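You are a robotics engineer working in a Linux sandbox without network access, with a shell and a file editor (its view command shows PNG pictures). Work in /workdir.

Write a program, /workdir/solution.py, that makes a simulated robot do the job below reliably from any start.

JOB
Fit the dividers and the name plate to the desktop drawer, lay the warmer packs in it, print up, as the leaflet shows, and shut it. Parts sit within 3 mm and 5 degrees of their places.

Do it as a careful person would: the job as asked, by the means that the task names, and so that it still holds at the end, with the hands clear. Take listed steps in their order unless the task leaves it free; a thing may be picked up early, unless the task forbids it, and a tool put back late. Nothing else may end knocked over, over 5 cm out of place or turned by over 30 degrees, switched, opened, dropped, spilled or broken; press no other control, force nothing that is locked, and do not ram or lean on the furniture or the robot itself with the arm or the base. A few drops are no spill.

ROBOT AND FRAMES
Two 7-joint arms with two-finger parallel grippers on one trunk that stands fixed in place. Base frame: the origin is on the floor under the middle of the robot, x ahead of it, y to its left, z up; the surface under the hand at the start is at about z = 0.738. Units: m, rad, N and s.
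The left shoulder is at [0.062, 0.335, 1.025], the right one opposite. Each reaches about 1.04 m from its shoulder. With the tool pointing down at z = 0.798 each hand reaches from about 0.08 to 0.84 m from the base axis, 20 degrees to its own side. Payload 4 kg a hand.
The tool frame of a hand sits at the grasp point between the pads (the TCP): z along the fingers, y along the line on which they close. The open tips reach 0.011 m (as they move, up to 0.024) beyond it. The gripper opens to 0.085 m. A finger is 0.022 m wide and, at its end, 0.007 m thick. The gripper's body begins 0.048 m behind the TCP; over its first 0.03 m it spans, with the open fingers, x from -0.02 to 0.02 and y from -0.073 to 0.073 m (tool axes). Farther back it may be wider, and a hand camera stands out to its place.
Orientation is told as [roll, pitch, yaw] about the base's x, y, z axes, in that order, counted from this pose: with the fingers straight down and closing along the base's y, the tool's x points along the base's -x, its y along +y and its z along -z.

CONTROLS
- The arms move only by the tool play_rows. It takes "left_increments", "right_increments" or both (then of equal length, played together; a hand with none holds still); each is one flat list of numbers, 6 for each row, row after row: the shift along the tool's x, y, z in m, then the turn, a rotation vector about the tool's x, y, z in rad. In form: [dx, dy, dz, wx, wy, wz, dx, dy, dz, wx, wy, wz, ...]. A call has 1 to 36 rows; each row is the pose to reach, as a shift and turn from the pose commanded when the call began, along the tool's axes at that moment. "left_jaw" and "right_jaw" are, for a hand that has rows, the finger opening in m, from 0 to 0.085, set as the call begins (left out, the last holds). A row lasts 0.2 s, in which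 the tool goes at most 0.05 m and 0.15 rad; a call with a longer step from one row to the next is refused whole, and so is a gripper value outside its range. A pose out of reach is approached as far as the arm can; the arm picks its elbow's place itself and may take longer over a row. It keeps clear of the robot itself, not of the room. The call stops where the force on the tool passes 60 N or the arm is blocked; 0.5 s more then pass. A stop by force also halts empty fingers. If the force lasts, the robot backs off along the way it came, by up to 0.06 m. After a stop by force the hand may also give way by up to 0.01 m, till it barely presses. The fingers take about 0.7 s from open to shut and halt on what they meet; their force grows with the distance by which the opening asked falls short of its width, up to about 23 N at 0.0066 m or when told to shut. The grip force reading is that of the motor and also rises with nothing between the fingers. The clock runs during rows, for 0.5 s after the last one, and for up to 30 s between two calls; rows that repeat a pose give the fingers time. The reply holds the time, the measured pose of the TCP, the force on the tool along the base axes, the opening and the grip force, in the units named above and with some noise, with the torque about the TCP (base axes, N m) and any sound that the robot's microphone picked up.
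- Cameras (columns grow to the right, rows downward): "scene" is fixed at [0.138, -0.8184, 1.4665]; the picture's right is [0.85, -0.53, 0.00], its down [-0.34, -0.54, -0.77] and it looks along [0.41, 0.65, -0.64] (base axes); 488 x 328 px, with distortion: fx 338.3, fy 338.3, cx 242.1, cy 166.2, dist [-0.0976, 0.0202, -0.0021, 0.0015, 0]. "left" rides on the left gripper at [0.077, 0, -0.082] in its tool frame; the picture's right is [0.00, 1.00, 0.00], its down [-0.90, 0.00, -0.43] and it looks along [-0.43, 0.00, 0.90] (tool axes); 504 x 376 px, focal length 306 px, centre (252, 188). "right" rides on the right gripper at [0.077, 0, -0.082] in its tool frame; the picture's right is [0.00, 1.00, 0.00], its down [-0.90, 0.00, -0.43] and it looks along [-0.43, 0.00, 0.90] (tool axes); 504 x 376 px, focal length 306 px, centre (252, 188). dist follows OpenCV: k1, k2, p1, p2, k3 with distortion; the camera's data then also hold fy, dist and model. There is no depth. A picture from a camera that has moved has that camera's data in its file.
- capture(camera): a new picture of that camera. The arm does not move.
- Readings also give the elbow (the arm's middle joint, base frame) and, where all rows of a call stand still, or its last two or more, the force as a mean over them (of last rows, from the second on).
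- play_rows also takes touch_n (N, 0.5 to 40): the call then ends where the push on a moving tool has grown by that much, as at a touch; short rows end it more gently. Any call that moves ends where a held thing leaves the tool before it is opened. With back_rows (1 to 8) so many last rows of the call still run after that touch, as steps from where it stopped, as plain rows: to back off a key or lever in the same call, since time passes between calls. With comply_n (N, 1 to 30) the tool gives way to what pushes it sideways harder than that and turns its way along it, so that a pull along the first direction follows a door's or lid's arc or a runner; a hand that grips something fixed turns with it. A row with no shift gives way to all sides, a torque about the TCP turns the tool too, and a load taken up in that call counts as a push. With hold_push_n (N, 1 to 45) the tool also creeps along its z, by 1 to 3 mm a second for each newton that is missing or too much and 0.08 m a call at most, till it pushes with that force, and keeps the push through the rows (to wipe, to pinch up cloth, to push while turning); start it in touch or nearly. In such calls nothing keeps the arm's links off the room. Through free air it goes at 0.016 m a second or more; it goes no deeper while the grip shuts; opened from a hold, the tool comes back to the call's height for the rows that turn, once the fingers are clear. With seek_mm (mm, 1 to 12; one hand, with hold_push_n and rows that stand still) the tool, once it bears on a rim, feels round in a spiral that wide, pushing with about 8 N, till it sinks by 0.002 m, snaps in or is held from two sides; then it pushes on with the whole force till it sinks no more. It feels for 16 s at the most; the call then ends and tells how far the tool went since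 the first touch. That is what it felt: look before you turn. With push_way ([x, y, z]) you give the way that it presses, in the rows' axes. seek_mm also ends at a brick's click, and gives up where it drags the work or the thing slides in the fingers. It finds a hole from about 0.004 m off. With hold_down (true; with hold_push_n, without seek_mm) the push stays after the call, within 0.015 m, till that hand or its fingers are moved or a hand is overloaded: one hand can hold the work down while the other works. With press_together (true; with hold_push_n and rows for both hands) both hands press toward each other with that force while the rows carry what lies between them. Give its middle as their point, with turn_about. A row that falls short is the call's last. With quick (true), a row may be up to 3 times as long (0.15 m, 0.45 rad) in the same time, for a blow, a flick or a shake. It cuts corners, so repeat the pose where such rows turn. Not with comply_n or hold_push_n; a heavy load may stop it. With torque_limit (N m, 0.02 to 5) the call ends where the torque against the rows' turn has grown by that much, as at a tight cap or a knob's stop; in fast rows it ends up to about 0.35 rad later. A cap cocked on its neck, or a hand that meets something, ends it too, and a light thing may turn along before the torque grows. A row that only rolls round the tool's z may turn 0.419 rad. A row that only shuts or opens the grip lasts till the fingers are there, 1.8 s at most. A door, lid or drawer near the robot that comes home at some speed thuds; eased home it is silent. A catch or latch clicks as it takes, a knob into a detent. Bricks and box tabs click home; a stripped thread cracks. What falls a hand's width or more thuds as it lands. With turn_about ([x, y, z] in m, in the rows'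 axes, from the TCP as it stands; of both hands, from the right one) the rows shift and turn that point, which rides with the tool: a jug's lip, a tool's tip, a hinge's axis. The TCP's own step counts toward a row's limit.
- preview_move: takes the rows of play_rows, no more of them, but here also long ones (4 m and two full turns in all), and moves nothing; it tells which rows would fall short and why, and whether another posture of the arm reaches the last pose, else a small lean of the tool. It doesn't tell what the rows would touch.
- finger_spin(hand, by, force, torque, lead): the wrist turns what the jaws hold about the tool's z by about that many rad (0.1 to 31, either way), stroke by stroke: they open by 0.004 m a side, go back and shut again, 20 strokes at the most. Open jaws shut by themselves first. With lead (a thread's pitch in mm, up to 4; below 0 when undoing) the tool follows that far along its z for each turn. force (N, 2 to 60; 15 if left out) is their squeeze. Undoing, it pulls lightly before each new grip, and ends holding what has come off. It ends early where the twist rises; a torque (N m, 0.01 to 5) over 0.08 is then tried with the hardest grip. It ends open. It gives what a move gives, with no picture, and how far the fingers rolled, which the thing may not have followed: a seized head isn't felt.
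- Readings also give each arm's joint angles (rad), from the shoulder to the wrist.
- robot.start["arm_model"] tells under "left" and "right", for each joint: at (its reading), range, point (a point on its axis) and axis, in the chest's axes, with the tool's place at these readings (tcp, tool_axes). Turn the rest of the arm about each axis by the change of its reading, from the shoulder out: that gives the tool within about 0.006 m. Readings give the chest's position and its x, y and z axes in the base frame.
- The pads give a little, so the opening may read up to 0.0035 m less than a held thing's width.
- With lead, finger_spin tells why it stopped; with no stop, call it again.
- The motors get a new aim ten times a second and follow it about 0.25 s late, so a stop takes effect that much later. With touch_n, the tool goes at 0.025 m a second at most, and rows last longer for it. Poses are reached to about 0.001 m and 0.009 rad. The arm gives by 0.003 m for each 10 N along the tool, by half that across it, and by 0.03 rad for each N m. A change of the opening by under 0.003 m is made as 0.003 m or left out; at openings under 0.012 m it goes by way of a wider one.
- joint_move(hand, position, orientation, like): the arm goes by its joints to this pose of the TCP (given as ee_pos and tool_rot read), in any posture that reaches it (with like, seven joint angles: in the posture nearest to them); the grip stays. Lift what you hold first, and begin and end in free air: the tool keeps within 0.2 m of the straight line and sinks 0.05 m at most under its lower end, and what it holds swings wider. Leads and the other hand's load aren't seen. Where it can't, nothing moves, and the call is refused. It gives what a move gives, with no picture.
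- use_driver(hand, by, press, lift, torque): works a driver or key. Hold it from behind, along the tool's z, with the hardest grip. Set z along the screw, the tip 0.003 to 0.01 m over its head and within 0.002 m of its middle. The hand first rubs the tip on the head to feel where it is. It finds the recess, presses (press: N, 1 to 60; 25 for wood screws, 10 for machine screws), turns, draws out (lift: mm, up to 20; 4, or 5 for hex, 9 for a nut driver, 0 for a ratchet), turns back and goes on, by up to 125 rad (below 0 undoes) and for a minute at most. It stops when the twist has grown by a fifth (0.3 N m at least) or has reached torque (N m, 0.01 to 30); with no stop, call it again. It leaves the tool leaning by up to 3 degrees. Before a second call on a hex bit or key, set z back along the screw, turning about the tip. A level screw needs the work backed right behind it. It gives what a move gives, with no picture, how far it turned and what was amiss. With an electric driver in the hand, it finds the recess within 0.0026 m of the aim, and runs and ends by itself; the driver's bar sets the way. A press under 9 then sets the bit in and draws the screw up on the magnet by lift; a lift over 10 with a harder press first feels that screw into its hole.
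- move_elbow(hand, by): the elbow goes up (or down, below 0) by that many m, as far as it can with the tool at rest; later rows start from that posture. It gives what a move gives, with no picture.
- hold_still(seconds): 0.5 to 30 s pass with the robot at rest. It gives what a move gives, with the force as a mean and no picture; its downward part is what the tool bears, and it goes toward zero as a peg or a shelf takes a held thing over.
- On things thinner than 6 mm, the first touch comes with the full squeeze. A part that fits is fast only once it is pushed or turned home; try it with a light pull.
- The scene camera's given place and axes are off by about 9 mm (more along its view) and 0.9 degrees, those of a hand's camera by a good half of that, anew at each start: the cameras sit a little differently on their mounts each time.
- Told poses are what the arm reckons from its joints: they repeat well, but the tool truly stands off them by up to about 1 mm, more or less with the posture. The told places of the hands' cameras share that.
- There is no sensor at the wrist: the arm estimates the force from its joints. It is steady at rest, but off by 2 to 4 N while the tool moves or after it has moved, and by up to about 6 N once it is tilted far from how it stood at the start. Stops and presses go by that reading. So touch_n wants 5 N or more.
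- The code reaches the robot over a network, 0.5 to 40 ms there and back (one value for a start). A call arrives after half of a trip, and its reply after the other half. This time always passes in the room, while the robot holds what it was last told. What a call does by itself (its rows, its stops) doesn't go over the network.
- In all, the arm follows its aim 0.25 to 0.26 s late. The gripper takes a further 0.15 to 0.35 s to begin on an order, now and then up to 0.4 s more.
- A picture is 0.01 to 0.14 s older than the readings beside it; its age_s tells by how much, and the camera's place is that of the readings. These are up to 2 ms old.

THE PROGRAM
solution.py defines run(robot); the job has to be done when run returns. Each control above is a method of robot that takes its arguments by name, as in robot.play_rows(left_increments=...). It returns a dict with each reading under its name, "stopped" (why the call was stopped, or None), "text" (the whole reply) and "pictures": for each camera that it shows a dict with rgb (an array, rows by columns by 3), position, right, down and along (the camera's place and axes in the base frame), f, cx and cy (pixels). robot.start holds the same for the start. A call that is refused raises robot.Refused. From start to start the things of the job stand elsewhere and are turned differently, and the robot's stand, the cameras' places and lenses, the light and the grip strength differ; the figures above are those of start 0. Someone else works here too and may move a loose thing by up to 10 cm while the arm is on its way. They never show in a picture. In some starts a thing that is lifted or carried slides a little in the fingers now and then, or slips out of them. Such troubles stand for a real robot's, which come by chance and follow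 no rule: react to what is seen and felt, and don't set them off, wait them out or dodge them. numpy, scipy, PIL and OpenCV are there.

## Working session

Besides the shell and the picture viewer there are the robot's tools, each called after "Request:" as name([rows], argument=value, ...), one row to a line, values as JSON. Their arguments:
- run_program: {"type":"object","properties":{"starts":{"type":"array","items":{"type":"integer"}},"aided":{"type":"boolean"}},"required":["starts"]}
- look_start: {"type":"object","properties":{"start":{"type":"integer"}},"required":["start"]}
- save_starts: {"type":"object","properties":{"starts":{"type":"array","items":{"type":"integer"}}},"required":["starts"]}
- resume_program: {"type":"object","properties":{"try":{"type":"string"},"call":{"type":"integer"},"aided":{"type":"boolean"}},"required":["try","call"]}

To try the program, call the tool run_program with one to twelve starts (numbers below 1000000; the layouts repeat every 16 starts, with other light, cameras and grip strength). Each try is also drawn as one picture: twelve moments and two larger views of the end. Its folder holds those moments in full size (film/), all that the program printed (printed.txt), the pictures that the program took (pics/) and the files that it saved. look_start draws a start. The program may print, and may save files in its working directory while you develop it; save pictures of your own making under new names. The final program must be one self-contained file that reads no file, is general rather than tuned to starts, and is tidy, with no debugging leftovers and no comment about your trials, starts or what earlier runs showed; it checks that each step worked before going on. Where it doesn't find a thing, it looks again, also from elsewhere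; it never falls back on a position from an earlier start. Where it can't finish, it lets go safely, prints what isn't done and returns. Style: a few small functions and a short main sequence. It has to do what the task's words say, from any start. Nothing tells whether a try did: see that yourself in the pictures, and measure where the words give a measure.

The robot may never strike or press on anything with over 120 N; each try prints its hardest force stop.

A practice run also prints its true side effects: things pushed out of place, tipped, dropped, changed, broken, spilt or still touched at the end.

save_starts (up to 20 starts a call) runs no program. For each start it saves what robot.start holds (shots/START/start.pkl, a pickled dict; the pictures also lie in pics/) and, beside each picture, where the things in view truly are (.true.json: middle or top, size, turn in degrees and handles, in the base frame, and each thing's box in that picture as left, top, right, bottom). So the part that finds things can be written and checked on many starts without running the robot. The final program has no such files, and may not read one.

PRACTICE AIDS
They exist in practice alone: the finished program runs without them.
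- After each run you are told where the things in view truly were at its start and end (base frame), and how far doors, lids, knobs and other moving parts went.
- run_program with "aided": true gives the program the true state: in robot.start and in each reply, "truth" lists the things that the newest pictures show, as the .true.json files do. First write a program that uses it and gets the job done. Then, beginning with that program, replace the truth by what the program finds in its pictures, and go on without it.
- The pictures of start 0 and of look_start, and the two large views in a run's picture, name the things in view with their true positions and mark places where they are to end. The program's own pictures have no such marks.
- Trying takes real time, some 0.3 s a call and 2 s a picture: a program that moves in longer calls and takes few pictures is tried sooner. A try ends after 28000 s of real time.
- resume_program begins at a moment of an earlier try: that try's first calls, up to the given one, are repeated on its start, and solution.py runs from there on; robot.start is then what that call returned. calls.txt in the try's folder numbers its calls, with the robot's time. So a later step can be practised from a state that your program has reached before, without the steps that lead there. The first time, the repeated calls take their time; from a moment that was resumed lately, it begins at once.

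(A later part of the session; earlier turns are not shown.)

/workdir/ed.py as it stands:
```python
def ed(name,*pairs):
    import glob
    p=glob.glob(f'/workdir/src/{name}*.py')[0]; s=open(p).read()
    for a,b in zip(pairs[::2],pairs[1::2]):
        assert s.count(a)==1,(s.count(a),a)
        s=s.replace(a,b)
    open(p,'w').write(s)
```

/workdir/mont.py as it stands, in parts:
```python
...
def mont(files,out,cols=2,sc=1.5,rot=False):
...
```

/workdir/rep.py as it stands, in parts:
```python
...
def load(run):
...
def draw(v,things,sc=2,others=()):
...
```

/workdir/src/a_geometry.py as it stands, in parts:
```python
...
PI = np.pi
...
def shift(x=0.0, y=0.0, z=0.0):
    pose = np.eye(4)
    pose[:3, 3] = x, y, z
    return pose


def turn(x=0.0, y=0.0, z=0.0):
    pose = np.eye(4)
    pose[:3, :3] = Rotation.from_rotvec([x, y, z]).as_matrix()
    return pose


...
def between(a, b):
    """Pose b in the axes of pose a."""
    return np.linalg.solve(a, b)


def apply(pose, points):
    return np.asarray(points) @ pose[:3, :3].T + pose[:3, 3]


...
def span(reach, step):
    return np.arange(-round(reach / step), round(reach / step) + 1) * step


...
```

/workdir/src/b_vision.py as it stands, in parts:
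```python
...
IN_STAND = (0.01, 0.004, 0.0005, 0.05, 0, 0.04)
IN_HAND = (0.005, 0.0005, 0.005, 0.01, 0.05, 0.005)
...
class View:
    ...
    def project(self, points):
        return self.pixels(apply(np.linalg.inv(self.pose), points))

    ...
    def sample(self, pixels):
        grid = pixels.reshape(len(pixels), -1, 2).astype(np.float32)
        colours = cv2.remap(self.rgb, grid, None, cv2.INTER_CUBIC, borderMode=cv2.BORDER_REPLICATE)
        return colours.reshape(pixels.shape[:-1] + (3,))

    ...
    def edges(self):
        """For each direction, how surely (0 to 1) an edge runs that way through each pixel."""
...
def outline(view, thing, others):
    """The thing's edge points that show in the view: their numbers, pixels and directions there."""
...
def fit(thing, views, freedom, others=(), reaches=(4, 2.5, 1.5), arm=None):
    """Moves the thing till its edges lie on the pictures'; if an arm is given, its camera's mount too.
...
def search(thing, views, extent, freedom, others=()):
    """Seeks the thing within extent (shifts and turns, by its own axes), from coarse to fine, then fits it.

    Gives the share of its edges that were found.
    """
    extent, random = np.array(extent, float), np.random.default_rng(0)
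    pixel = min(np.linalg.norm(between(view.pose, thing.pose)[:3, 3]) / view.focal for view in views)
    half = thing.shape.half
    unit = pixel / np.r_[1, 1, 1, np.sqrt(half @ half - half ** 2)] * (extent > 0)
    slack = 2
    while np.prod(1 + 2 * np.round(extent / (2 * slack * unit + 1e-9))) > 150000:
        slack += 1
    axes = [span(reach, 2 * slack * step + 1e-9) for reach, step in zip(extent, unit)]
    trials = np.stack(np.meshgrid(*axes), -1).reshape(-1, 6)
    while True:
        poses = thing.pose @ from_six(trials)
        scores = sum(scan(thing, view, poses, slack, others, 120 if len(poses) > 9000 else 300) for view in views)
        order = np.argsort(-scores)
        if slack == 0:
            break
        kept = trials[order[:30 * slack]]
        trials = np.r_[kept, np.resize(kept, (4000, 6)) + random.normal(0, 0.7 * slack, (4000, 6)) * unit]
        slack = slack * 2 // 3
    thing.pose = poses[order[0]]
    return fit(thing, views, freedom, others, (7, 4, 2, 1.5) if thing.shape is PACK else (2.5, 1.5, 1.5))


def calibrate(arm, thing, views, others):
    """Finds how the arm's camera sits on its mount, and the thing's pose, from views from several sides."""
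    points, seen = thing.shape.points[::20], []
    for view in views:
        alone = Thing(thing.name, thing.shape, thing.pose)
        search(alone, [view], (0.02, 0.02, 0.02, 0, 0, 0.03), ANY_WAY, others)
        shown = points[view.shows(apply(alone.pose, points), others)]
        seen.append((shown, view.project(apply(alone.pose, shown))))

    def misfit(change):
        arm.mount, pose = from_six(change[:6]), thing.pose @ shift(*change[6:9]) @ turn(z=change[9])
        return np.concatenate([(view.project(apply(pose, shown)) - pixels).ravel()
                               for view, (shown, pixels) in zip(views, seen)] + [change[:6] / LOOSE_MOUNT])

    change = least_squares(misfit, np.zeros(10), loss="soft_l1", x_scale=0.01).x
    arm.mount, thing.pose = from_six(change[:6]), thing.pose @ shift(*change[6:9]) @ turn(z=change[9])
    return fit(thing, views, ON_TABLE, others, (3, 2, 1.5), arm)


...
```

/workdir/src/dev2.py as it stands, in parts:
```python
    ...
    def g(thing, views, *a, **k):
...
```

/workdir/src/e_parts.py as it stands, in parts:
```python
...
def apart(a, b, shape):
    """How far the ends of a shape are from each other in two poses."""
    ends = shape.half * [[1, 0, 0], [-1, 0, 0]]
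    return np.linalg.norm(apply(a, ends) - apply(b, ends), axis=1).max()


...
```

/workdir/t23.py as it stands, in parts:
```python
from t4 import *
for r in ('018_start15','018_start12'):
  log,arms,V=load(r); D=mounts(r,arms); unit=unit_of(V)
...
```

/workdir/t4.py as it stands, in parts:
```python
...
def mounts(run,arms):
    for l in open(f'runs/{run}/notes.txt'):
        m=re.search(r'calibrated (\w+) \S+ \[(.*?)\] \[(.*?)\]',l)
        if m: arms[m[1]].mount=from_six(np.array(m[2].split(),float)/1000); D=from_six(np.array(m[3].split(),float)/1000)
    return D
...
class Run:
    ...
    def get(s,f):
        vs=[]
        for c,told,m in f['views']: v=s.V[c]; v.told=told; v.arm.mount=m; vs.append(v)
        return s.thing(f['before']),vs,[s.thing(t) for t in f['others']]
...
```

Request:
run_program(starts=[0,1,2,3,5,6,7,8], aided=true)

```text
start 0: the program ran to its end; ended at 370 s after 220 calls; force stops 0; side effects: none; picture: runs/020_start0/film.png
truly, at the start (base frame, m): long divider middle [0.632, 0.156, 0.76], turned -13.0 degrees; short divider middle [0.562, 0.209, 0.76], turned -13.0 degrees; short divider middle [0.57, 0.243, 0.76], turned -13.0 degrees; short divider middle [0.578, 0.277, 0.76], turned -13.0 degrees; name plate middle [0.721, 0.228, 0.762], turned -103.0 degrees; foot warmer pack middle [0.4, -0.358, 0.754], turned -101.0 degrees; foot warmer pack middle [0.469, -0.465, 0.754], turned -102.0 degrees; foot warmer pack middle [0.559, -0.486, 0.754], turned 79.0 degrees; foot warmer pack middle [0.669, -0.422, 0.754], turned -100.0 degrees; hand warmer pack middle [0.38, -0.443, 0.754], turned -108.0 degrees; hand warmer pack middle [0.49, -0.379, 0.754], turned 74.0 degrees; hand warmer pack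 middle [0.579, -0.401, 0.754], turned -107.0 degrees; hand warmer pack middle [0.648, -0.508, 0.754], turned -106.0 degrees; warmer tray middle [0.524, -0.433, 0.743], turned -104.0 degrees; desktop drawer middle [0.512, -0.102, 0.766], slid to 0.1948 (shut 0.0, open 0.2); divider tray middle [0.646, 0.215, 0.747], turned -103.0 degrees
truly, at the end (base frame, m): long divider middle [0.542, -0.108, 0.771], turned -101.0 degrees; short divider middle [0.56, -0.02, 0.771], turned -11.0 degrees; short divider middle [0.542, -0.108, 0.771], turned -12.0 degrees; short divider middle [0.524, -0.196, 0.771], turned -11.0 degrees; name plate middle [0.721, 0.228, 0.762], turned -103.0 degrees; foot warmer pack middle [0.4, -0.358, 0.754], turned -101.0 degrees; foot warmer pack middle [0.492, -0.319, 0.755], turned -103.0 degrees; foot warmer pack middle [0.579, -0.348, 0.757], turned 75.0 degrees; foot warmer pack middle [0.596, -0.086, 0.765], turned -106.0 degrees; hand warmer pack middle [0.38, -0.443, 0.754], turned -108.0 degrees; hand warmer pack middle [0.489, -0.382, 0.754], turned 72.0 degrees; hand warmer pack middle [0.576, -0.413, 0.754], turned -100.0 degrees; hand warmer pack middle [0.648, -0.508, 0.754], turned -106.0 degrees; warmer tray middle [0.524, -0.433, 0.743], turned -104.0 degrees; divider tray middle [0.646, 0.215, 0.747], turned -103.0 degrees
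truly, parts that move: desktop drawer slides from 0 (shut) to 200 (open) mm: 194.8 at the start, 194.8 to 200 on the way, 199.9 at the end

start 1: the program ran to its end; ended at 244 s after 135 calls; force stops 0; side effects: none; picture: runs/020_start1/film.png
truly, at the start (base frame, m): long divider middle [0.7, 0.279, 0.758], turned -6.0 degrees; short divider middle [0.624, 0.322, 0.758], turned -6.0 degrees; short divider middle [0.627, 0.356, 0.758], turned -6.0 degrees; short divider middle [0.631, 0.391, 0.758], turned -6.0 degrees; name plate middle [0.779, 0.362, 0.76], turned -96.0 degrees; foot warmer pack middle [0.442, -0.261, 0.752], turned -96.0 degrees; foot warmer pack middle [0.52, -0.362, 0.752], turned -97.0 degrees; foot warmer pack middle [0.611, -0.375, 0.752], turned 84.0 degrees; foot warmer pack middle [0.715, -0.302, 0.752], turned -95.0 degrees; hand warmer pack middle [0.429, -0.348, 0.752], turned -103.0 degrees; hand warmer pack middle [0.533, -0.275, 0.752], turned 79.0 degrees; hand warmer pack middle [0.624, -0.288, 0.752], turned -102.0 degrees; hand warmer pack middle [0.702, -0.389, 0.752], turned -101.0 degrees; desktop drawer middle [0.545, 0.007, 0.763], slid to 0.1899 (shut 0.0, open 0.2); warmer tray middle [0.572, -0.325, 0.741], turned -99.0 degrees
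truly, at the end (base frame, m): long divider middle [0.57, 0.004, 0.769], turned -99.0 degrees; short divider middle [0.584, 0.093, 0.769], turned -9.0 degrees; short divider middle [0.575, 0.041, 0.784], turned -9.0 degrees; short divider middle [0.631, 0.392, 0.758], turned -6.0 degrees; name plate middle [0.779, 0.362, 0.76], turned -96.0 degrees; foot warmer pack middle [0.442, -0.261, 0.752], turned -96.0 degrees; foot warmer pack middle [0.52, -0.362, 0.752], turned -97.0 degrees; foot warmer pack middle [0.611, -0.375, 0.752], turned 84.0 degrees; foot warmer pack middle [0.715, -0.302, 0.752], turned -95.0 degrees; hand warmer pack middle [0.429, -0.348, 0.752], turned -103.0 degrees; hand warmer pack middle [0.533, -0.275, 0.752], turned 79.0 degrees; hand warmer pack middle [0.624, -0.288, 0.752], turned -102.0 degrees; hand warmer pack middle [0.702, -0.389, 0.752], turned -101.0 degrees; divider tray middle [0.706, 0.339, 0.745], turned -96.0 degrees; warmer tray middle [0.572, -0.325, 0.741], turned -99.0 degrees
truly, parts that move: desktop drawer slides from 0 (shut) to 200 (open) mm: 189.9 at the start, 189.9 to 200 on the way, 200 at the end

start 2: the program ran to its end; ended at 220 s after 121 calls; force stops 0; side effects: none; picture: runs/020_start2/film.png
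truly, at the start (base frame, m): long divider middle [0.598, 0.297, 0.77], turned 17.0 degrees; short divider middle [0.511, 0.307, 0.77], turned 17.0 degrees; short divider middle [0.501, 0.341, 0.77], turned 17.0 degrees; short divider middle [0.49, 0.374, 0.77], turned 17.0 degrees; name plate middle [0.638, 0.404, 0.772], turned -73.0 degrees; foot warmer pack middle [0.49, -0.309, 0.764], turned -82.0 degrees; foot warmer pack middle [0.588, -0.39, 0.764], turned -83.0 degrees; foot warmer pack middle [0.68, -0.383, 0.764], turned 98.0 degrees; foot warmer pack middle [0.765, -0.288, 0.764], turned -81.0 degrees; hand warmer pack middle [0.497, -0.397, 0.764], turned -89.0 degrees; hand warmer pack middle [0.581, -0.302, 0.764], turned 93.0 degrees; hand warmer pack middle [0.673, -0.295, 0.764], turned -88.0 degrees; hand warmer pack middle [0.772, -0.375, 0.764], turned -87.0 degrees; desktop drawer middle [0.525, -0.009, 0.776], slid to 0.1832 (shut 0.0, open 0.2); warmer tray middle [0.631, -0.342, 0.753], turned -85.0 degrees; divider tray middle [0.58, 0.355, 0.757], turned -73.0 degrees
truly, at the end (base frame, m): long divider middle [0.535, 0.2, 0.799], turned -7.0 degrees; short divider middle [0.531, 0.117, 0.779], turned 14.0 degrees; short divider middle [0.545, 0.006, 0.767], turned -17.0 degrees; name plate middle [0.638, 0.404, 0.772], turned -73.0 degrees; foot warmer pack middle [0.49, -0.309, 0.764], turned -82.0 degrees; foot warmer pack middle [0.588, -0.39, 0.764], turned -83.0 degrees; foot warmer pack middle [0.68, -0.383, 0.764], turned 98.0 degrees; foot warmer pack middle [0.765, -0.288, 0.764], turned -81.0 degrees; hand warmer pack middle [0.497, -0.397, 0.764], turned -89.0 degrees; hand warmer pack middle [0.581, -0.302, 0.764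], turned 93.0 degrees; hand warmer pack middle [0.673, -0.295, 0.764], turned -88.0 degrees; hand warmer pack middle [0.772, -0.375, 0.764], turned -87.0 degrees; desktop drawer middle [0.509, -0.01, 0.776], slid to 0.1999 (shut 0.0, open 0.2); desktop drawer unit middle [0.748, 0.016, 0.784], turned -84.0 degrees; warmer tray middle [0.631, -0.342, 0.753], turned -85.0 degrees; divider tray middle [0.58, 0.355, 0.757], turned -73.0 degrees
truly, parts that move: desktop drawer slides from 0 (shut) to 200 (open) mm: 183.2 at the start, 183.2 to 200 on the way, 199.9 at the end

start 3: the program ran to its end; ended at 247 s after 144 calls; force stops 0; side effects: none; picture: runs/020_start3/film.png
truly, at the start (base frame, m): long divider middle [0.566, 0.344, 0.767], turned -5.0 degrees; short divider middle [0.49, 0.387, 0.767], turned -5.0 degrees; short divider middle [0.493, 0.421, 0.767], turned -5.0 degrees; short divider middle [0.497, 0.456, 0.767], turned -5.0 degrees; name plate middle [0.645, 0.427, 0.769], turned -95.0 degrees; foot warmer pack middle [0.447, -0.261, 0.761], turned -82.0 degrees; foot warmer pack middle [0.546, -0.341, 0.761], turned -83.0 degrees; foot warmer pack middle [0.638, -0.333, 0.761], turned 98.0 degrees; foot warmer pack middle [0.722, -0.238, 0.761], turned -81.0 degrees; hand warmer pack middle [0.443, -0.336, 0.761], turned -83.0 degrees; hand warmer pack middle [0.539, -0.253, 0.761], turned 93.0 degrees; hand warmer pack middle [0.63, -0.246, 0.761], turned -88.0 degrees; hand warmer pack middle [0.73, -0.326, 0.761], turned -87.0 degrees; desktop drawer middle [0.5, 0.043, 0.772], slid to 0.1779 (shut 0.0, open 0.2); divider tray middle [0.572, 0.404, 0.754], turned -95.0 degrees; warmer tray middle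 [0.588, -0.293, 0.75], turned -85.0 degrees
truly, at the end (base frame, m): long divider middle [0.514, 0.044, 0.778], turned -86.0 degrees; short divider middle [0.509, 0.134, 0.778], turned 4.0 degrees; short divider middle [0.514, 0.044, 0.778], turned 4.0 degrees; short divider middle [0.501, 0.27, 0.747], turned -4.0 degrees; name plate middle [0.644, 0.427, 0.769], turned -95.0 degrees; foot warmer pack middle [0.447, -0.261, 0.761], turned -82.0 degrees; foot warmer pack middle [0.546, -0.341, 0.761], turned -83.0 degrees; hand warmer pack middle [0.443, -0.336, 0.761], turned -83.0 degrees; hand warmer pack middle [0.539, -0.253, 0.761], turned 93.0 degrees; hand warmer pack middle [0.73, -0.326, 0.761], turned -87.0 degrees; divider tray middle [0.572, 0.403, 0.754], turned -95.0 degrees; warmer tray middle [0.588, -0.293, 0.75], turned -85.0 degrees; desktop drawer middle [0.478, 0.041, 0.772], slid to 0.2 (shut 0.0, open 0.2); desktop drawer unit middle [0.719, 0.056, 0.781], turned -86.0 degrees
truly, parts that move: desktop drawer slides from 0 (shut) to 200 (open) mm: 177.9 at the start, 177.9 to 200 on the way, 200 at the end

start 5: the program ran to its end; ended at 131 s after 67 calls; force stops 0; side effects: none; picture: runs/020_start5/film.png
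truly, at the start (base frame, m): long divider middle [0.538, 0.266, 0.759], turned -3.0 degrees; short divider middle [0.461, 0.306, 0.759], turned -3.0 degrees; short divider middle [0.463, 0.341, 0.759], turned -3.0 degrees; short divider middle [0.465, 0.376, 0.759], turned -3.0 degrees; name plate middle [0.614, 0.352, 0.761], turned -93.0 degrees; foot warmer pack middle [0.453, -0.324, 0.753], turned -84.0 degrees; foot warmer pack middle [0.55, -0.407, 0.753], turned -85.0 degrees; foot warmer pack middle [0.642, -0.401, 0.753], turned 96.0 degrees; foot warmer pack middle [0.729, -0.308, 0.753], turned -83.0 degrees; hand warmer pack middle [0.458, -0.412, 0.753], turned -91.0 degrees; hand warmer pack middle [0.545, -0.319, 0.753], turned 91.0 degrees; hand warmer pack middle [0.637, -0.313, 0.753], turned -90.0 degrees; hand warmer pack middle [0.734, -0.396, 0.753], turned -89.0 degrees; desktop drawer middle [0.507, -0.04, 0.765], slid to 0.1817 (shut 0.0, open 0.2); warmer tray middle [0.593, -0.36, 0.742], turned -87.0 degrees; desktop drawer unit middle [0.729, -0.027, 0.773], turned -87.0 degrees
truly, at the end (base frame, m): long divider middle [0.524, -0.038, 0.77], turned -87.0 degrees; short divider middle [0.461, 0.306, 0.759], turned -3.0 degrees; short divider middle [0.463, 0.341, 0.759], turned -3.0 degrees; short divider middle [0.465, 0.376, 0.759], turned -3.0 degrees; name plate middle [0.614, 0.352, 0.761], turned -93.0 degrees; foot warmer pack middle [0.453, -0.324, 0.753], turned -84.0 degrees; foot warmer pack middle [0.55, -0.407, 0.753], turned -85.0 degrees; foot warmer pack middle [0.729, -0.308, 0.753], turned -83.0 degrees; hand warmer pack middle [0.458, -0.412, 0.753], turned -91.0 degrees; hand warmer pack middle [0.545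, -0.319, 0.753], turned 91.0 degrees; hand warmer pack middle [0.637, -0.313, 0.753], turned -90.0 degrees; hand warmer pack middle [0.734, -0.396, 0.753], turned -89.0 degrees; desktop drawer middle [0.488, -0.041, 0.765], slid to 0.2 (shut 0.0, open 0.2); desktop drawer unit middle [0.729, -0.027, 0.773], turned -87.0 degrees; warmer tray middle [0.593, -0.36, 0.742], turned -87.0 degrees; divider tray middle [0.542, 0.326, 0.746], turned -93.0 degrees
truly, parts that move: desktop drawer slides from 0 (shut) to 200 (open) mm: 181.7 at the start, 181.7 to 200 on the way, 200 at the end

start 6: the program ran to its end; ended at 348 s after 202 calls; force stops 0; side effects: none; picture: runs/020_start6/film.png
truly, at the start (base frame, m): long divider middle [0.61, 0.303, 0.76], turned -6.0 degrees; short divider middle [0.534, 0.347, 0.76], turned -6.0 degrees; short divider middle [0.538, 0.381, 0.76], turned -6.0 degrees; short divider middle [0.542, 0.416, 0.76], turned -6.0 degrees; name plate middle [0.689, 0.385, 0.762], turned -96.0 degrees; foot warmer pack middle [0.432, -0.317, 0.754], turned -85.0 degrees; foot warmer pack middle [0.527, -0.402, 0.754], turned -86.0 degrees; foot warmer pack middle [0.619, -0.399, 0.754], turned 95.0 degrees; foot warmer pack middle [0.708, -0.308, 0.754], turned -84.0 degrees; hand warmer pack middle [0.435, -0.405, 0.754], turned -92.0 degrees; hand warmer pack middle [0.524, -0.314, 0.754], turned 90.0 degrees; hand warmer pack middle [0.616, -0.311, 0.754], turned -91.0 degrees; hand warmer pack middle [0.711, -0.396, 0.754], turned -90.0 degrees; desktop drawer middle [0.51, -0.002, 0.765], slid to 0.1795 (shut 0.0, open 0.2); warmer tray middle [0.571, -0.357, 0.743], turned -88.0 degrees; desktop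 drawer unit middle [0.73, -0.004, 0.774], turned -91.0 degrees
truly, at the end (base frame, m): long divider middle [0.525, -0.002, 0.771], turned -91.0 degrees; short divider middle [0.526, 0.088, 0.771], turned -1.0 degrees; short divider middle [0.525, -0.002, 0.771], turned -1.0 degrees; short divider middle [0.524, -0.092, 0.771], turned -1.0 degrees; name plate middle [0.689, 0.386, 0.762], turned -96.0 degrees; foot warmer pack middle [0.432, -0.317, 0.754], turned -85.0 degrees; foot warmer pack middle [0.527, -0.402, 0.754], turned -86.0 degrees; foot warmer pack middle [0.586, -0.246, 0.753], turned 86.0 degrees; foot warmer pack middle [0.573, 0.029, 0.765], turned -91.0 degrees; hand warmer pack middle [0.435, -0.405, 0.754], turned -92.0 degrees; hand warmer pack middle [0.524, -0.314, 0.754], turned 90.0 degrees; hand warmer pack middle [0.617, -0.316, 0.754], turned -91.0 degrees; hand warmer pack middle [0.711, -0.396, 0.754], turned -90.0 degrees; warmer tray middle [0.571, -0.357, 0.743], turned -88.0 degrees; divider tray middle [0.616, 0.364, 0.747], turned -96.0 degrees
truly, parts that move: desktop drawer slides from 0 (shut) to 200 (open) mm: 179.5 at the start, 179.5 to 200 on the way, 199.9 at the end

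start 7: the program ran to its end; ended at 240 s after 131 calls; force stops 0; side effects: none; picture: runs/020_start7/film.png
truly, at the start (base frame, m): long divider middle [0.586, 0.401, 0.764], turned 11.0 degrees; short divider middle [0.501, 0.42, 0.764], turned 11.0 degrees; short divider middle [0.495, 0.455, 0.764], turned 11.0 degrees; short divider middle [0.489, 0.489, 0.764], turned 11.0 degrees; name plate middle [0.639, 0.502, 0.766], turned -79.0 degrees; foot warmer pack middle [0.504, -0.173, 0.758], turned -82.0 degrees; foot warmer pack middle [0.604, -0.251, 0.758], turned -83.0 degrees; foot warmer pack middle [0.696, -0.243, 0.758], turned 98.0 degrees; foot warmer pack middle [0.779, -0.146, 0.758], turned -81.0 degrees; hand warmer pack middle [0.513, -0.26, 0.758], turned -89.0 degrees; hand warmer pack middle [0.596, -0.164, 0.758], turned 93.0 degrees; hand warmer pack middle [0.687, -0.155, 0.758], turned -88.0 degrees; hand warmer pack middle [0.787, -0.234, 0.758], turned -87.0 degrees; desktop drawer middle [0.555, 0.117, 0.77], slid to 0.1763 (shut 0.0, open 0.2); divider tray middle [0.575, 0.459, 0.751], turned -79.0 degrees; desktop drawer unit middle [0.771, 0.139, 0.778], turned -84.0 degrees
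truly, at the end (base frame, m): long divider middle [0.567, 0.119, 0.775], turned -84.0 degrees; short divider middle [0.526, 0.325, 0.744], turned 6.0 degrees; short divider middle [0.549, 0.244, 0.794], turned 13.0 degrees; short divider middle [0.562, 0.169, 0.794], turned 3.0 degrees; name plate middle [0.639, 0.499, 0.766], turned -79.0 degrees; foot warmer pack middle [0.504, -0.173, 0.758], turned -82.0 degrees; foot warmer pack middle [0.604, -0.251, 0.758], turned -83.0 degrees; foot warmer pack middle [0.696, -0.243, 0.758], turned 98.0 degrees; foot warmer pack middle [0.779, -0.146, 0.758], turned -81.0 degrees; hand warmer pack middle [0.513, -0.26, 0.758], turned -89.0 degrees; hand warmer pack middle [0.596, -0.164, 0.758], turned 93.0 degrees; hand warmer pack middle [0.687, -0.155, 0.758], turned -88.0 degrees; hand warmer pack middle [0.787, -0.234, 0.758], turned -87.0 degrees; desktop drawer middle [0.531, 0.115, 0.77], slid to 0.2 (shut 0.0, open 0.2); desktop drawer unit middle [0.771, 0.139, 0.778], turned -84.0 degrees; divider tray middle [0.576, 0.456, 0.751], turned -79.0 degrees
truly, parts that move: desktop drawer slides from 0 (shut) to 200 (open) mm: 176.3 at the start, 176.3 to 200 on the way, 200 at the end

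start 8: the program ran to its end; ended at 238 s after 130 calls; force stops 0; side effects: none; picture: runs/020_start8/film.png
truly, at the start (base frame, m): long divider middle [0.576, 0.434, 0.753], turned 10.0 degrees; short divider middle [0.491, 0.454, 0.753], turned 10.0 degrees; short divider middle [0.485, 0.488, 0.753], turned 10.0 degrees; short divider middle [0.479, 0.523, 0.753], turned 10.0 degrees; name plate middle [0.629, 0.535, 0.755], turned -80.0 degrees; foot warmer pack middle [0.531, -0.14, 0.747], turned -76.0 degrees; foot warmer pack middle [0.637, -0.209, 0.747], turned -77.0 degrees; foot warmer pack middle [0.728, -0.192, 0.747], turned 104.0 degrees; foot warmer pack middle [0.802, -0.089, 0.747], turned -75.0 degrees; hand warmer pack middle [0.547, -0.226, 0.747], turned -83.0 degrees; hand warmer pack middle [0.621, -0.123, 0.747], turned 99.0 degrees; hand warmer pack middle [0.712, -0.106, 0.747], turned -82.0 degrees; hand warmer pack middle [0.818, -0.175, 0.747], turned -81.0 degrees; desktop drawer middle [0.543, 0.153, 0.758], slid to 0.1805 (shut 0.0, open 0.2); divider tray middle [0.566, 0.493, 0.74], turned -80.0 degrees; warmer tray middle [0.674, -0.157, 0.736], turned -79.0 degrees
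truly, at the end (base frame, m): long divider middle [0.559, 0.157, 0.764], turned -78.0 degrees; short divider middle [0.549, 0.192, 0.782], turned 8.0 degrees; foot warmer pack middle [0.531, -0.14, 0.747], turned -76.0 degrees; foot warmer pack middle [0.637, -0.209, 0.747], turned -77.0 degrees; foot warmer pack middle [0.728, -0.192, 0.747], turned 104.0 degrees; foot warmer pack middle [0.802, -0.089, 0.747], turned -75.0 degrees; hand warmer pack middle [0.547, -0.226, 0.747], turned -83.0 degrees; hand warmer pack middle [0.621, -0.123, 0.747], turned 99.0 degrees; hand warmer pack middle [0.712, -0.106, 0.747], turned -82.0 degrees; hand warmer pack middle [0.818, -0.175, 0.747], turned -81.0 degrees; desktop drawer middle [0.524, 0.149, 0.758], slid to 0.2 (shut 0.0, open 0.2); desktop drawer unit middle [0.76, 0.198, 0.767], turned -78.0 degrees; divider tray middle [0.566, 0.492, 0.74], turned -80.0 degrees
truly, parts that move: desktop drawer slides from 0 (shut) to 200 (open) mm: 180.5 at the start, 180.5 to 200 on the way, 200 at the end
```

```bash
cd /workdir && grep -h CRASH runs/020*/notes.txt | cut -c1-150; cat > t30.py <<'E'
from t4 import *
import os
ims=[]
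for r in sorted(os.listdir('runs')):
    if r[:3]!='020': continue
    R=Run(r); vs=[v for v in R.V.values() if 'drop' in v.stack]
    for v in vs[::3]:
        im=draw(v,[],1); cv2.putText(im,r[9:],(5,50),0,1,(0,0,255),2); ims.append(im)
print(len(ims)); mont(ims,'my/b8.png',6,0.62)
E
python t30.py
```

```text
221 CRASH NoRoom('the fingers cannot get at the foot warmer pack') run>run>run>take 828
68 CRASH Trouble('the long divider does not sit in its place') run>run>run>fit_part 952
203 CRASH NoRoom('the fingers cannot get at the foot warmer pack') run>run>run>take 828
18
```

View /workdir/my/b8.png

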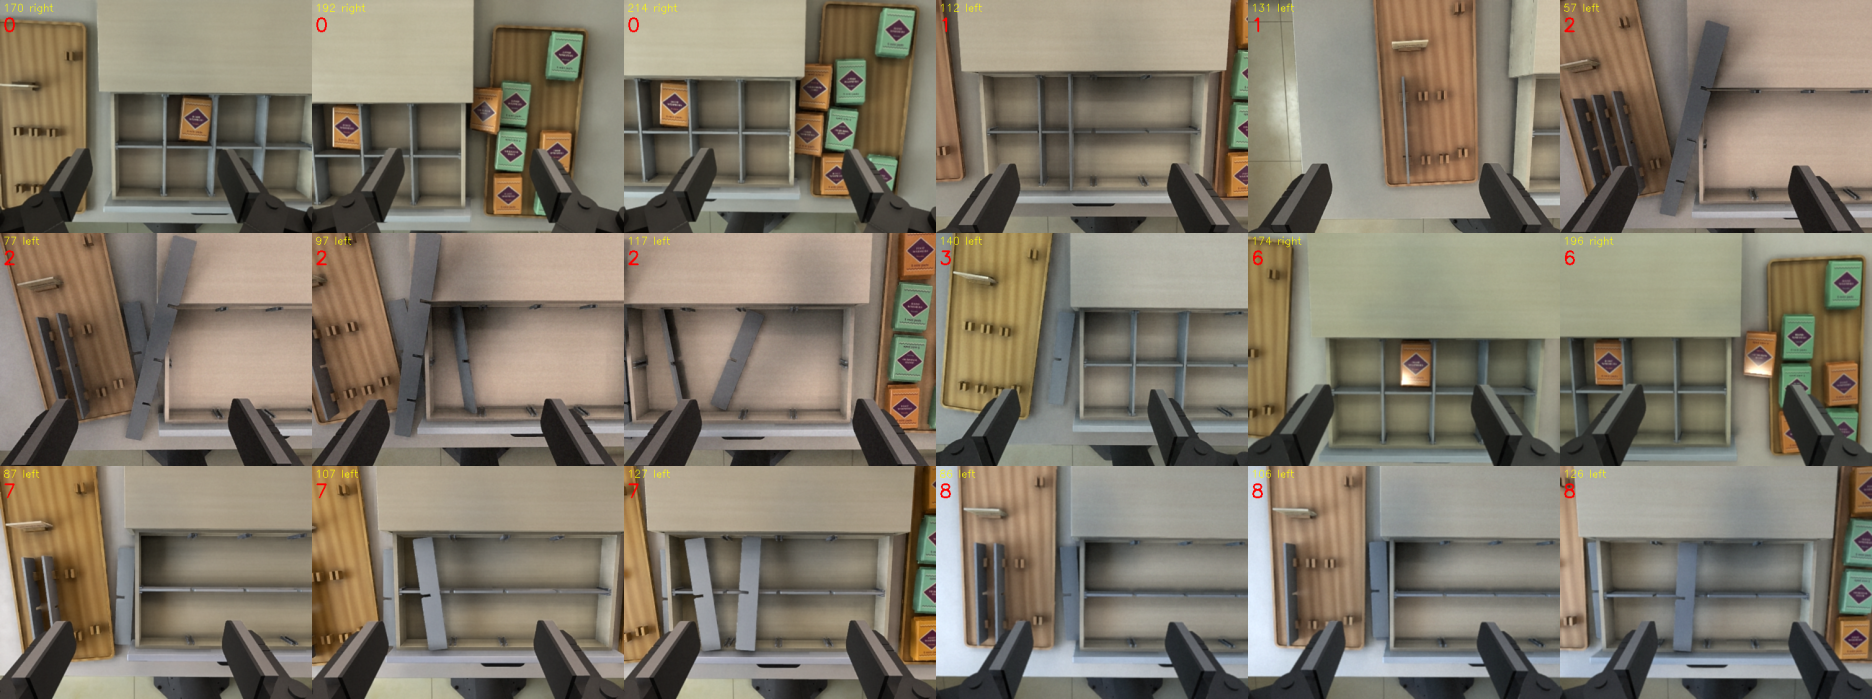

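```bash
cd /workdir && python - <<'E'
from ed import ed
ed('b_','''        order = np.argsort(-scores)
''','''        order = np.argsort(0.01 * len(views) * ((trials / (extent + 1e-9)) ** 4).sum(1) - scores)
''','''def calibrate(arm,''','''def align_ends(part, views, reach, others=()):
    """Shifts a part along its length, of which only its ends and slots tell, till these lie on edges."""
    offsets, merit = span(reach, 0.00025), 0
    for view in views:
        index, pixels, run = outline(view, part, others)
        across = part.shape.directions[index, 0] == 0
        if across.any():
            length = np.linalg.norm(run[across], axis=1) + 1e-9
            normal = run[across, ::-1] * [1, -1] / length[:, None]
            spots = view.project(apply(part.pose, part.shape.points[index[across]] + offsets[:, None, None] * [1, 0, 0]))
            step = np.linalg.norm(view.sample(spots + 0.7 * normal) - view.sample(spots - 0.7 * normal), axis=2)
            merit = merit + step ** 2 / (step ** 2 + 12 ** 2) @ length
    part.pose = part.pose @ shift(offsets[np.argmax((merit + 1) * (1 - 0.3 * (offsets / reach) ** 2))])


def calibrate(arm,''')
E
cat > t31.py <<'E'
from t4 import *
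import os
from multiprocessing import Pool
def err(t,vs,pose=None):
    pose=t.pose if pose is None else pose
    T=[x for v in vs for x in v.truth if x['name']==t.name]
    if not T: return np.full(3,np.nan)
    c=min((x['centre'] for x in T),key=lambda c:np.linalg.norm(c-pose[:3,3])); return -apply(np.linalg.inv(pose),c)*1000
def one(r):
    R=Run(r); out=[]
    for f in R.fits:
        t,vs,o=R.get(f)
        if f['by']=='locate_in_stand' and f['args'][0][0]>0:
            s=search(t,vs,(0,0.006,0,0,0,0.03),(0,)+IN_STAND[1:],o); align_ends(t,vs,0.012,o); k='stand'
        elif f['by']=='insert' and len(vs)==2:
            s=search(t,vs,(0,0,0.01,0,0.15,0),(0,)+IN_HAND[1:],o); align_ends(t,vs,0.01,o); s=fit(t,vs,IN_HAND,o,(1.5,)); k='hand'
        else: continue
        out.append((k,t.name,r,f['at'],err(t,vs,f['before'][2]),err(t,vs,f['after']),err(t,vs),s))
    return out
if __name__=='__main__':
  A=sum(Pool(2).map(one,[r for r in sorted(os.listdir('runs')) if r[:3] in('019','020')]),[])
  for key in sorted({a[:2] for a in A}):
    B=[a for a in A if a[:2]==key]; print(key,len(B),*['\n  %s mean %s sd %s max %s'%(n,np.nanmean([b[i] for b in B],0),np.nanstd([b[i] for b in B],0),np.nanmax([abs(b[i]) for b in B],0)) for n,i in (('prior',4),('old',5),('new',6))])
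    for b in B:
        if abs(b[6]).max()>2.2: print('    ',*b[2:])
E
export OMP_NUM_THREADS=1 OPENBLAS_NUM_THREADS=1; time python t31.py
```

```text
('hand', 'long divider') 20 
  prior mean [-0.34 -0.15 -0.6 ] sd [3.88 0.39 0.78] max [9.21 0.73 1.83] 
  old mean [-0.06 -0.28  0.3 ] sd [0.69 0.79 0.6 ] max [1.47 1.46 1.2 ] 
  new mean [-0.04 -0.28  0.3 ] sd [0.64 0.83 0.6 ] max [1.43 1.56 1.21]
('hand', 'name plate') 8 
  prior mean [-0.3  -0.03 -0.  ] sd [0.88 0.5  0.51] max [1.49 0.95 0.82] 
  old mean [-0.32  0.26  0.36] sd [0.5  0.77 0.32] max [0.87 1.66 0.75] 
  new mean [-0.35  0.28  0.34] sd [0.51 0.78 0.33] max [0.85 1.76 0.82]
('hand', 'short divider') 49 
  prior mean [-0.79  0.22 -1.81] sd [4.05 0.93 6.41] max [24.48  4.14 32.65] 
  old mean [-1.46  0.17 -1.37] sd [6.21 1.1  6.78] max [33.82  4.11 33.98] 
  new mean [-0.69  0.19 -1.38] sd [4.91 1.13 6.68] max [33.38  3.98 33.55]
     019_start24 123 [-3.59  2.34 -0.4 ] [-13.94   2.32   4.05] [0.48 2.3  3.69] 0.5909090909090909
     019_start24 129 [-13.43   3.22 -32.1 ] [-23.32   3.73 -33.98] [ -8.43   3.98 -33.51] 0.4329501915708812
     019_start24 136 [-24.48   4.14 -32.65] [-33.82   4.11 -33.96] [-33.38   3.81 -33.55] 0.4437299035369775
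('stand', 'long divider') 20 
  prior mean [-0.26 -0.08 -0.72] sd [1.34 1.16 0.71] max [3.12 2.05 1.72] 
  old mean [-0.26  0.02 -0.69] sd [3.98 1.03 0.71] max [9.8  2.25 1.68] 
  new mean [-0.22  0.01 -0.71] sd [1.18 1.04 0.7 ] max [2.37 2.26 1.67]
     019_start18 45 [ 3.12 -0.6  -1.72] [-5.5  -0.88 -1.67] [ 2.37 -0.96 -1.67] 0.9951219512195122
     019_start20 76 [ 1.5  -1.64  0.04] [-1.16 -2.25 -0.09] [-0.25 -2.26 -0.16] 0.9571865443425076
     020_start0 44 [-2.62  0.28 -0.07] [-2.31  0.38 -0.05] [-2.37  0.13 -0.03] 1.0
('stand', 'name plate') 13 
  prior mean [ 28.09 -12.28  -5.95] sd [99.79 47.57 10.07] max [373.73 176.93  26.79] 
  old mean [ 28.35 -11.92  -7.16] sd [102.24  49.63  12.74] max [382.4  183.07  40.83] 
  new mean [ 28.9  -11.49  -5.9 ] sd [102.61  48.8    9.88] max [384.31 179.81  26.44]
     019_start17 432 [ -4.03   6.11 -26.79] [ -7.67  12.38 -26.45] [ -4.62  12.32 -26.44] 0.6782945736434108
     019_start19 412 [ -2.71   3.21 -19.54] [ -7.22  14.06 -20.03] [ -1.94  13.33 -20.14] 0.5860655737704918
     019_start23 406 [ 373.73 -176.93  -25.92] [ 382.4  -183.07  -40.83] [ 384.31 -179.81  -24.69] 0.39690721649484534
     019_start26 417 [-2.39  2.24 -0.01] [ 0.26 -0.53 -0.15] [-2.1   2.71 -0.01] 0.2751937984496124
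('stand', 'short divider') 47 
  prior mean [-1.    0.21 -0.82] sd [3.34 1.19 1.17] max [21.67  4.6   6.97] 
  old mean [-0.18 -0.01 -0.77] sd [1.1  0.82 1.17] max [3.97 1.77 6.91] 
  new mean [-0.42 -0.02 -0.75] sd [2.43 0.82 1.17] max [15.67  1.77  6.89]
     019_start24 148 [-21.67   4.6   -6.97] [-3.97  0.97 -6.91] [-15.67   1.    -6.89] 0.8862275449101796
real	0m37.008s
user	1m9.853s
sys	0m2.298s
```

```bash
cd /workdir && cat > t32.py <<'E'
from t31 import *
def one(r):
    R=Run(r); out=[]
    for i,f in enumerate(R.fits):
        if f['by']=='fit_part':
            t,vs,o=R.get(f); p0=t.pose; e=err(t,vs); res=[]
            neg=R.get([g for g in R.fits[:i] if g['by']=='insert'][-1])[1]
            for views,dz in ((vs[1:],0),(neg,0),(vs[1:],-0.005)):
                t.pose=p0@shift(z=dz); s=fit(t,views,(0.0005,0.0005,0.002,0.02,0.01,0.002),o,(2.5,1.5)); res+=[s,apart(p0@shift(z=dz),t.pose,t.shape)*1000]
            out.append((t.name,r,f['at'],abs(e).max(),np.array(res)))
    return out
A=sum(Pool(2).map(one,[r for r in sorted(os.listdir('runs')) if r[:3] in('019','020')]),[])
for key in sorted({a[0] for a in A}):
    B=[a for a in A if a[0]==key and a[3]<3]; M=np.array([b[4] for b in B]); print(key,len(B),M.min(0),np.median(M,0),M.max(0),sep='\n  ')
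for a in A:
    if a[0]=='name plate' or a[3]>3: print(*a)
E
export OMP_NUM_THREADS=1 OPENBLAS_NUM_THREADS=1; time python t32.py
```

```text
long divider
  20
  [0.8  0.44 0.14 0.53 0.47 1.  ]
  [0.96 0.96 0.26 1.43 0.55 1.49]
  [0.98 1.46 0.35 5.13 0.59 2.22]
name plate
  8
  [0.49 0.37 0.   0.64 0.5  1.69]
  [0.62 0.9  0.51 1.47 0.72 3.29]
  [0.96 1.04 0.7  2.24 0.83 3.51]
short divider
  45
  [0.86 0.19 0.04 0.09 0.48 0.27]
  [0.94 0.74 0.25 0.6  0.57 0.9 ]
  [1.   1.23 0.4  3.43 0.73 1.64]
name plate 019_start16 422 1.4643094195642137 [0.6  0.47 0.51 2.24 0.5  1.69]
name plate 019_start17 409 1.6179491099268528 [0.65 0.74 0.5  1.78 0.66 3.05]
name plate 019_start19 408 0.7793827620523885 [0.96 1.04 0.   2.14 0.83 2.02]
name plate 019_start20 469 1.075354427797548 [0.58 0.94 0.64 0.64 0.71 3.51]
name plate 019_start21 423 0.986064893628319 [0.49 0.93 0.54 1.22 0.73 3.37]
name plate 019_start22 406 0.7845651971729595 [0.71 0.37 0.33 1.59 0.56 3.44]
short divider 019_start24 144 36.701180400088184 [0.28 1.91 0.17 0.21 0.21 0.82]
name plate 019_start24 484 1.002435798081347 [0.51 0.87 0.4  1.36 0.75 3.21]
name plate 019_start26 413 1.4569755621599985 [0.64 0.95 0.7  0.7  0.76 3.37]
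real	0m5.159s
user	0m8.305s
sys	0m1.245s
```

```bash
cd /workdir && cat > t33.py <<'E'
from t31 import *
ims=[]
def face(v,pose,zs=0.026):
    s=np.sign(between(pose,v.pose)[1,3])
    g=np.stack(np.meshgrid(-s*span(0.036,0.00025),[s*0.0015],-span(zs,0.00025),indexing='ij'),-1)[:,0].swapaxes(0,1)
    im=np.clip(v.sample(v.project(apply(pose,g)))[:,:,::-1]*1.4,0,255).astype(np.uint8).copy()
    h,w=im.shape[:2]
    for x in (-120,120):
        for y in (-72,0,72): cv2.circle(im,(w//2+x,h//2+y),1,(0,0,255),-1)
    return im
for r in '16 17 19 20 21 22 24 26'.split():
    R=Run('019_start'+r)
    fs=[f for f in R.fits if f['before'][0]=='name plate' and f['by'] in('insert','fit_part')]
    for f,k in zip(fs,('after','before','before')):
        t,vs,o=R.get(f); ims.append(face(vs[-1],f['after'] if k=='after' else t.pose))
log,arms,V=load('018_start15'); mounts('018_start15',arms)
for v in V[-2:]:
    t=[t for t in v.truth if t['name']=='name plate'][0]; ims.append(face(v,shift(*t['centre'])@turn(z=np.radians(t['yaw']))@turn(x=PI/2)))
mont(ims,'my/b9.png',6,1)
E
python t33.py
```

```text
(no output)
```

View /workdir/my/b9.png

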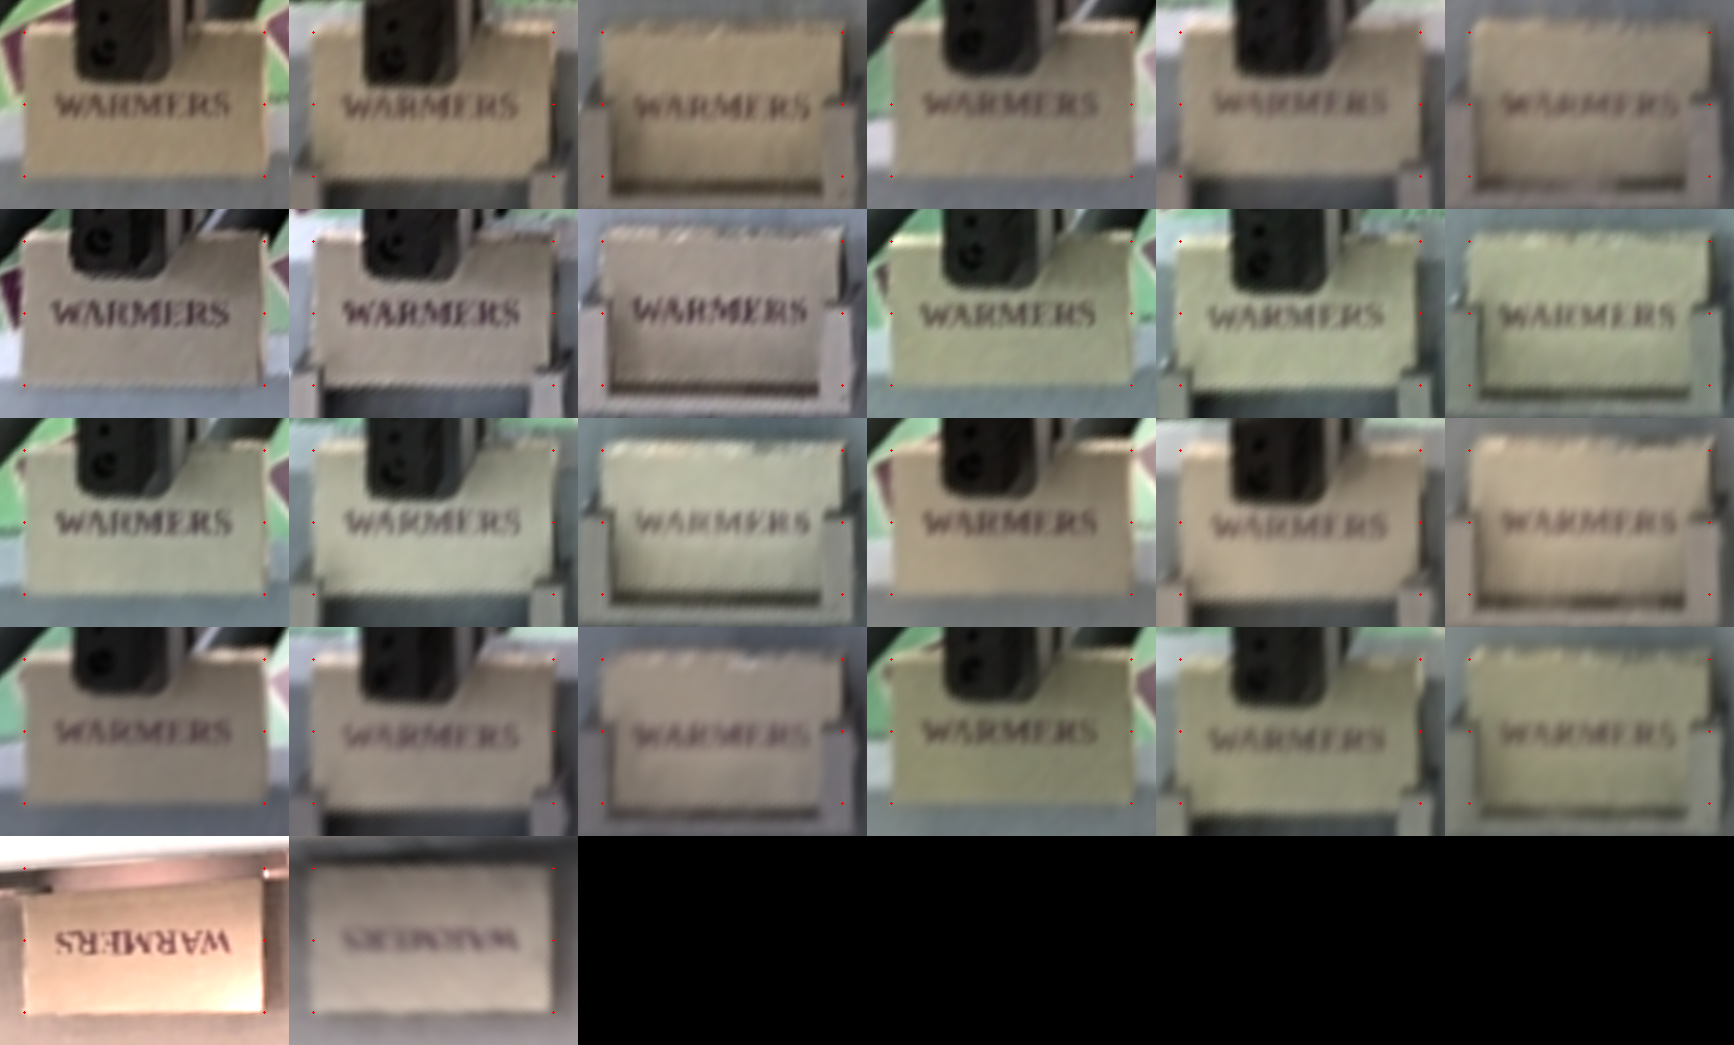

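```bash
cd /workdir && cat > t34.py <<'E'
from t31 import *
def lettering():
    sheet = np.zeros((48, 184), np.float32)
    for letter, left, right in zip("WARMERS", (4, 30, 55, 80, 111, 135, 161), (36, 55, 80, 111, 133, 160, 179)):
        glyph = cv2.putText(np.zeros((120, 140), np.uint8), letter, (10, 100), cv2.FONT_HERSHEY_TRIPLEX, 4, 255, 7)
        x, y, w, h = cv2.boundingRect(glyph)
        sheet[12:36, left:right] -= cv2.resize(glyph[y:y + h, x:x + w], (right - left, 24), interpolation=cv2.INTER_AREA)
    return cv2.GaussianBlur(sheet, (0, 0), 2)
L=lettering()
def read_name(pose,view,reach=0.002):
    s=np.sign(between(pose,view.pose)[1,3])
    g=np.stack(np.meshgrid(-s*span(0.023+reach,0.00025),[s*0.0015],-span(0.006+reach,0.00025),indexing='ij'),-1)[:,0].swapaxes(0,1)
    face=np.ascontiguousarray(view.sample(view.project(apply(pose,g)))[:,:,1])
    m=cv2.matchTemplate(face,L,cv2.TM_CCOEFF_NORMED); return m.max(),np.array(np.unravel_index(m.argmax(),m.shape))-8.5,face
ims=[np.uint8(255+L.clip(-255,0))]
for r in '16 17 19 20 21 22 24 26'.split():
    R=Run('019_start'+r)
    fs=[f for f in R.fits if f['before'][0]=='name plate' and f['by'] in('insert','fit_part')]
    t,vs,o=R.get(fs[2]); a=read_name(t.pose,vs[1]); ims.append(np.uint8(a[2]))
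    print(r,a[0],a[1],'flip',read_name(t.pose@turn(y=PI),vs[1])[0],'5mm',read_name(t.pose@shift(z=-0.005),vs[1])[0],'neg',read_name(t.pose,R.get(fs[1])[1][0])[0],read_name(t.pose,R.get(fs[0])[1][1])[0])
log,arms,V=load('018_start15'); mounts('018_start15',arms)
for v in V[-2:]:
    t=[t for t in v.truth if t['name']=='name plate'][0]; p=shift(*t['centre'])@turn(z=np.radians(t['yaw']))@turn(x=PI/2); print(read_name(p,v)[0],read_name(p@turn(y=PI),v)[0])
for r in ('020_start1','020_start7','020_start2'):
  R=Run(r); mounts(r,R.arms)
  for v in R.V.values():
    for t in v.truth:
        if t['name']=='name plate' and v.arm.side=='left':
            p=shift(*t['centre'])@turn(z=np.radians(t['yaw'])); e=between(p,v.pose)[:3,3]
            if abs(e[1])>0.3*np.linalg.norm(e) and (e[1]>0 or len(ims)<12): a=read_name(p,v,0.004); print(r,v.call,e,a[0]); ims.append(np.uint8(a[2].clip(0,255)))
mont([cv2.cvtColor(i,cv2.COLOR_GRAY2BGR) for i in ims],'my/b9.png',5,1.5)
E
python t34.py
```

```text
16 0.75522256 [3.5 1.5] flip 0.6477965 5mm 0.29457343 neg -0.06489664 -0.117569625
17 0.73503816 [0.5 2.5] flip 0.64608854 5mm 0.10675664 neg 0.06864638 -0.12048154
19 0.7879583 [-2.5 -1.5] flip 0.6497302 5mm -0.12125948 neg 0.021613788 -0.1291222
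20 0.75489897 [ 3.5 -0.5] flip 0.63752717 5mm 0.29451033 neg -0.106827855 -0.07943786
21 0.7578392 [0.5 1.5] flip 0.64659894 5mm 0.0883984 neg 0.10554609 -0.1291101
22 0.75159854 [0.5 1.5] flip 0.66280425 5mm 0.06858667 neg -0.10392134 -0.16581288
24 0.7599785 [4.5 0.5] flip 0.66606945 5mm 0.44944125 neg -0.17226489 -0.11760576
26 0.76858467 [ 3.5 -0.5] flip 0.6707902 5mm 0.33977163 neg -0.28800586 -0.13471407
0.54302293 0.7506677
0.6686662 0.74516815
020_start1 17 [ 0.37 -0.29  0.29] 0.059143282
020_start1 21 [ 0.31 -0.17  0.23] 0.0
020_start1 23 [ 0.34 -0.17  0.23] 0.3344346
```

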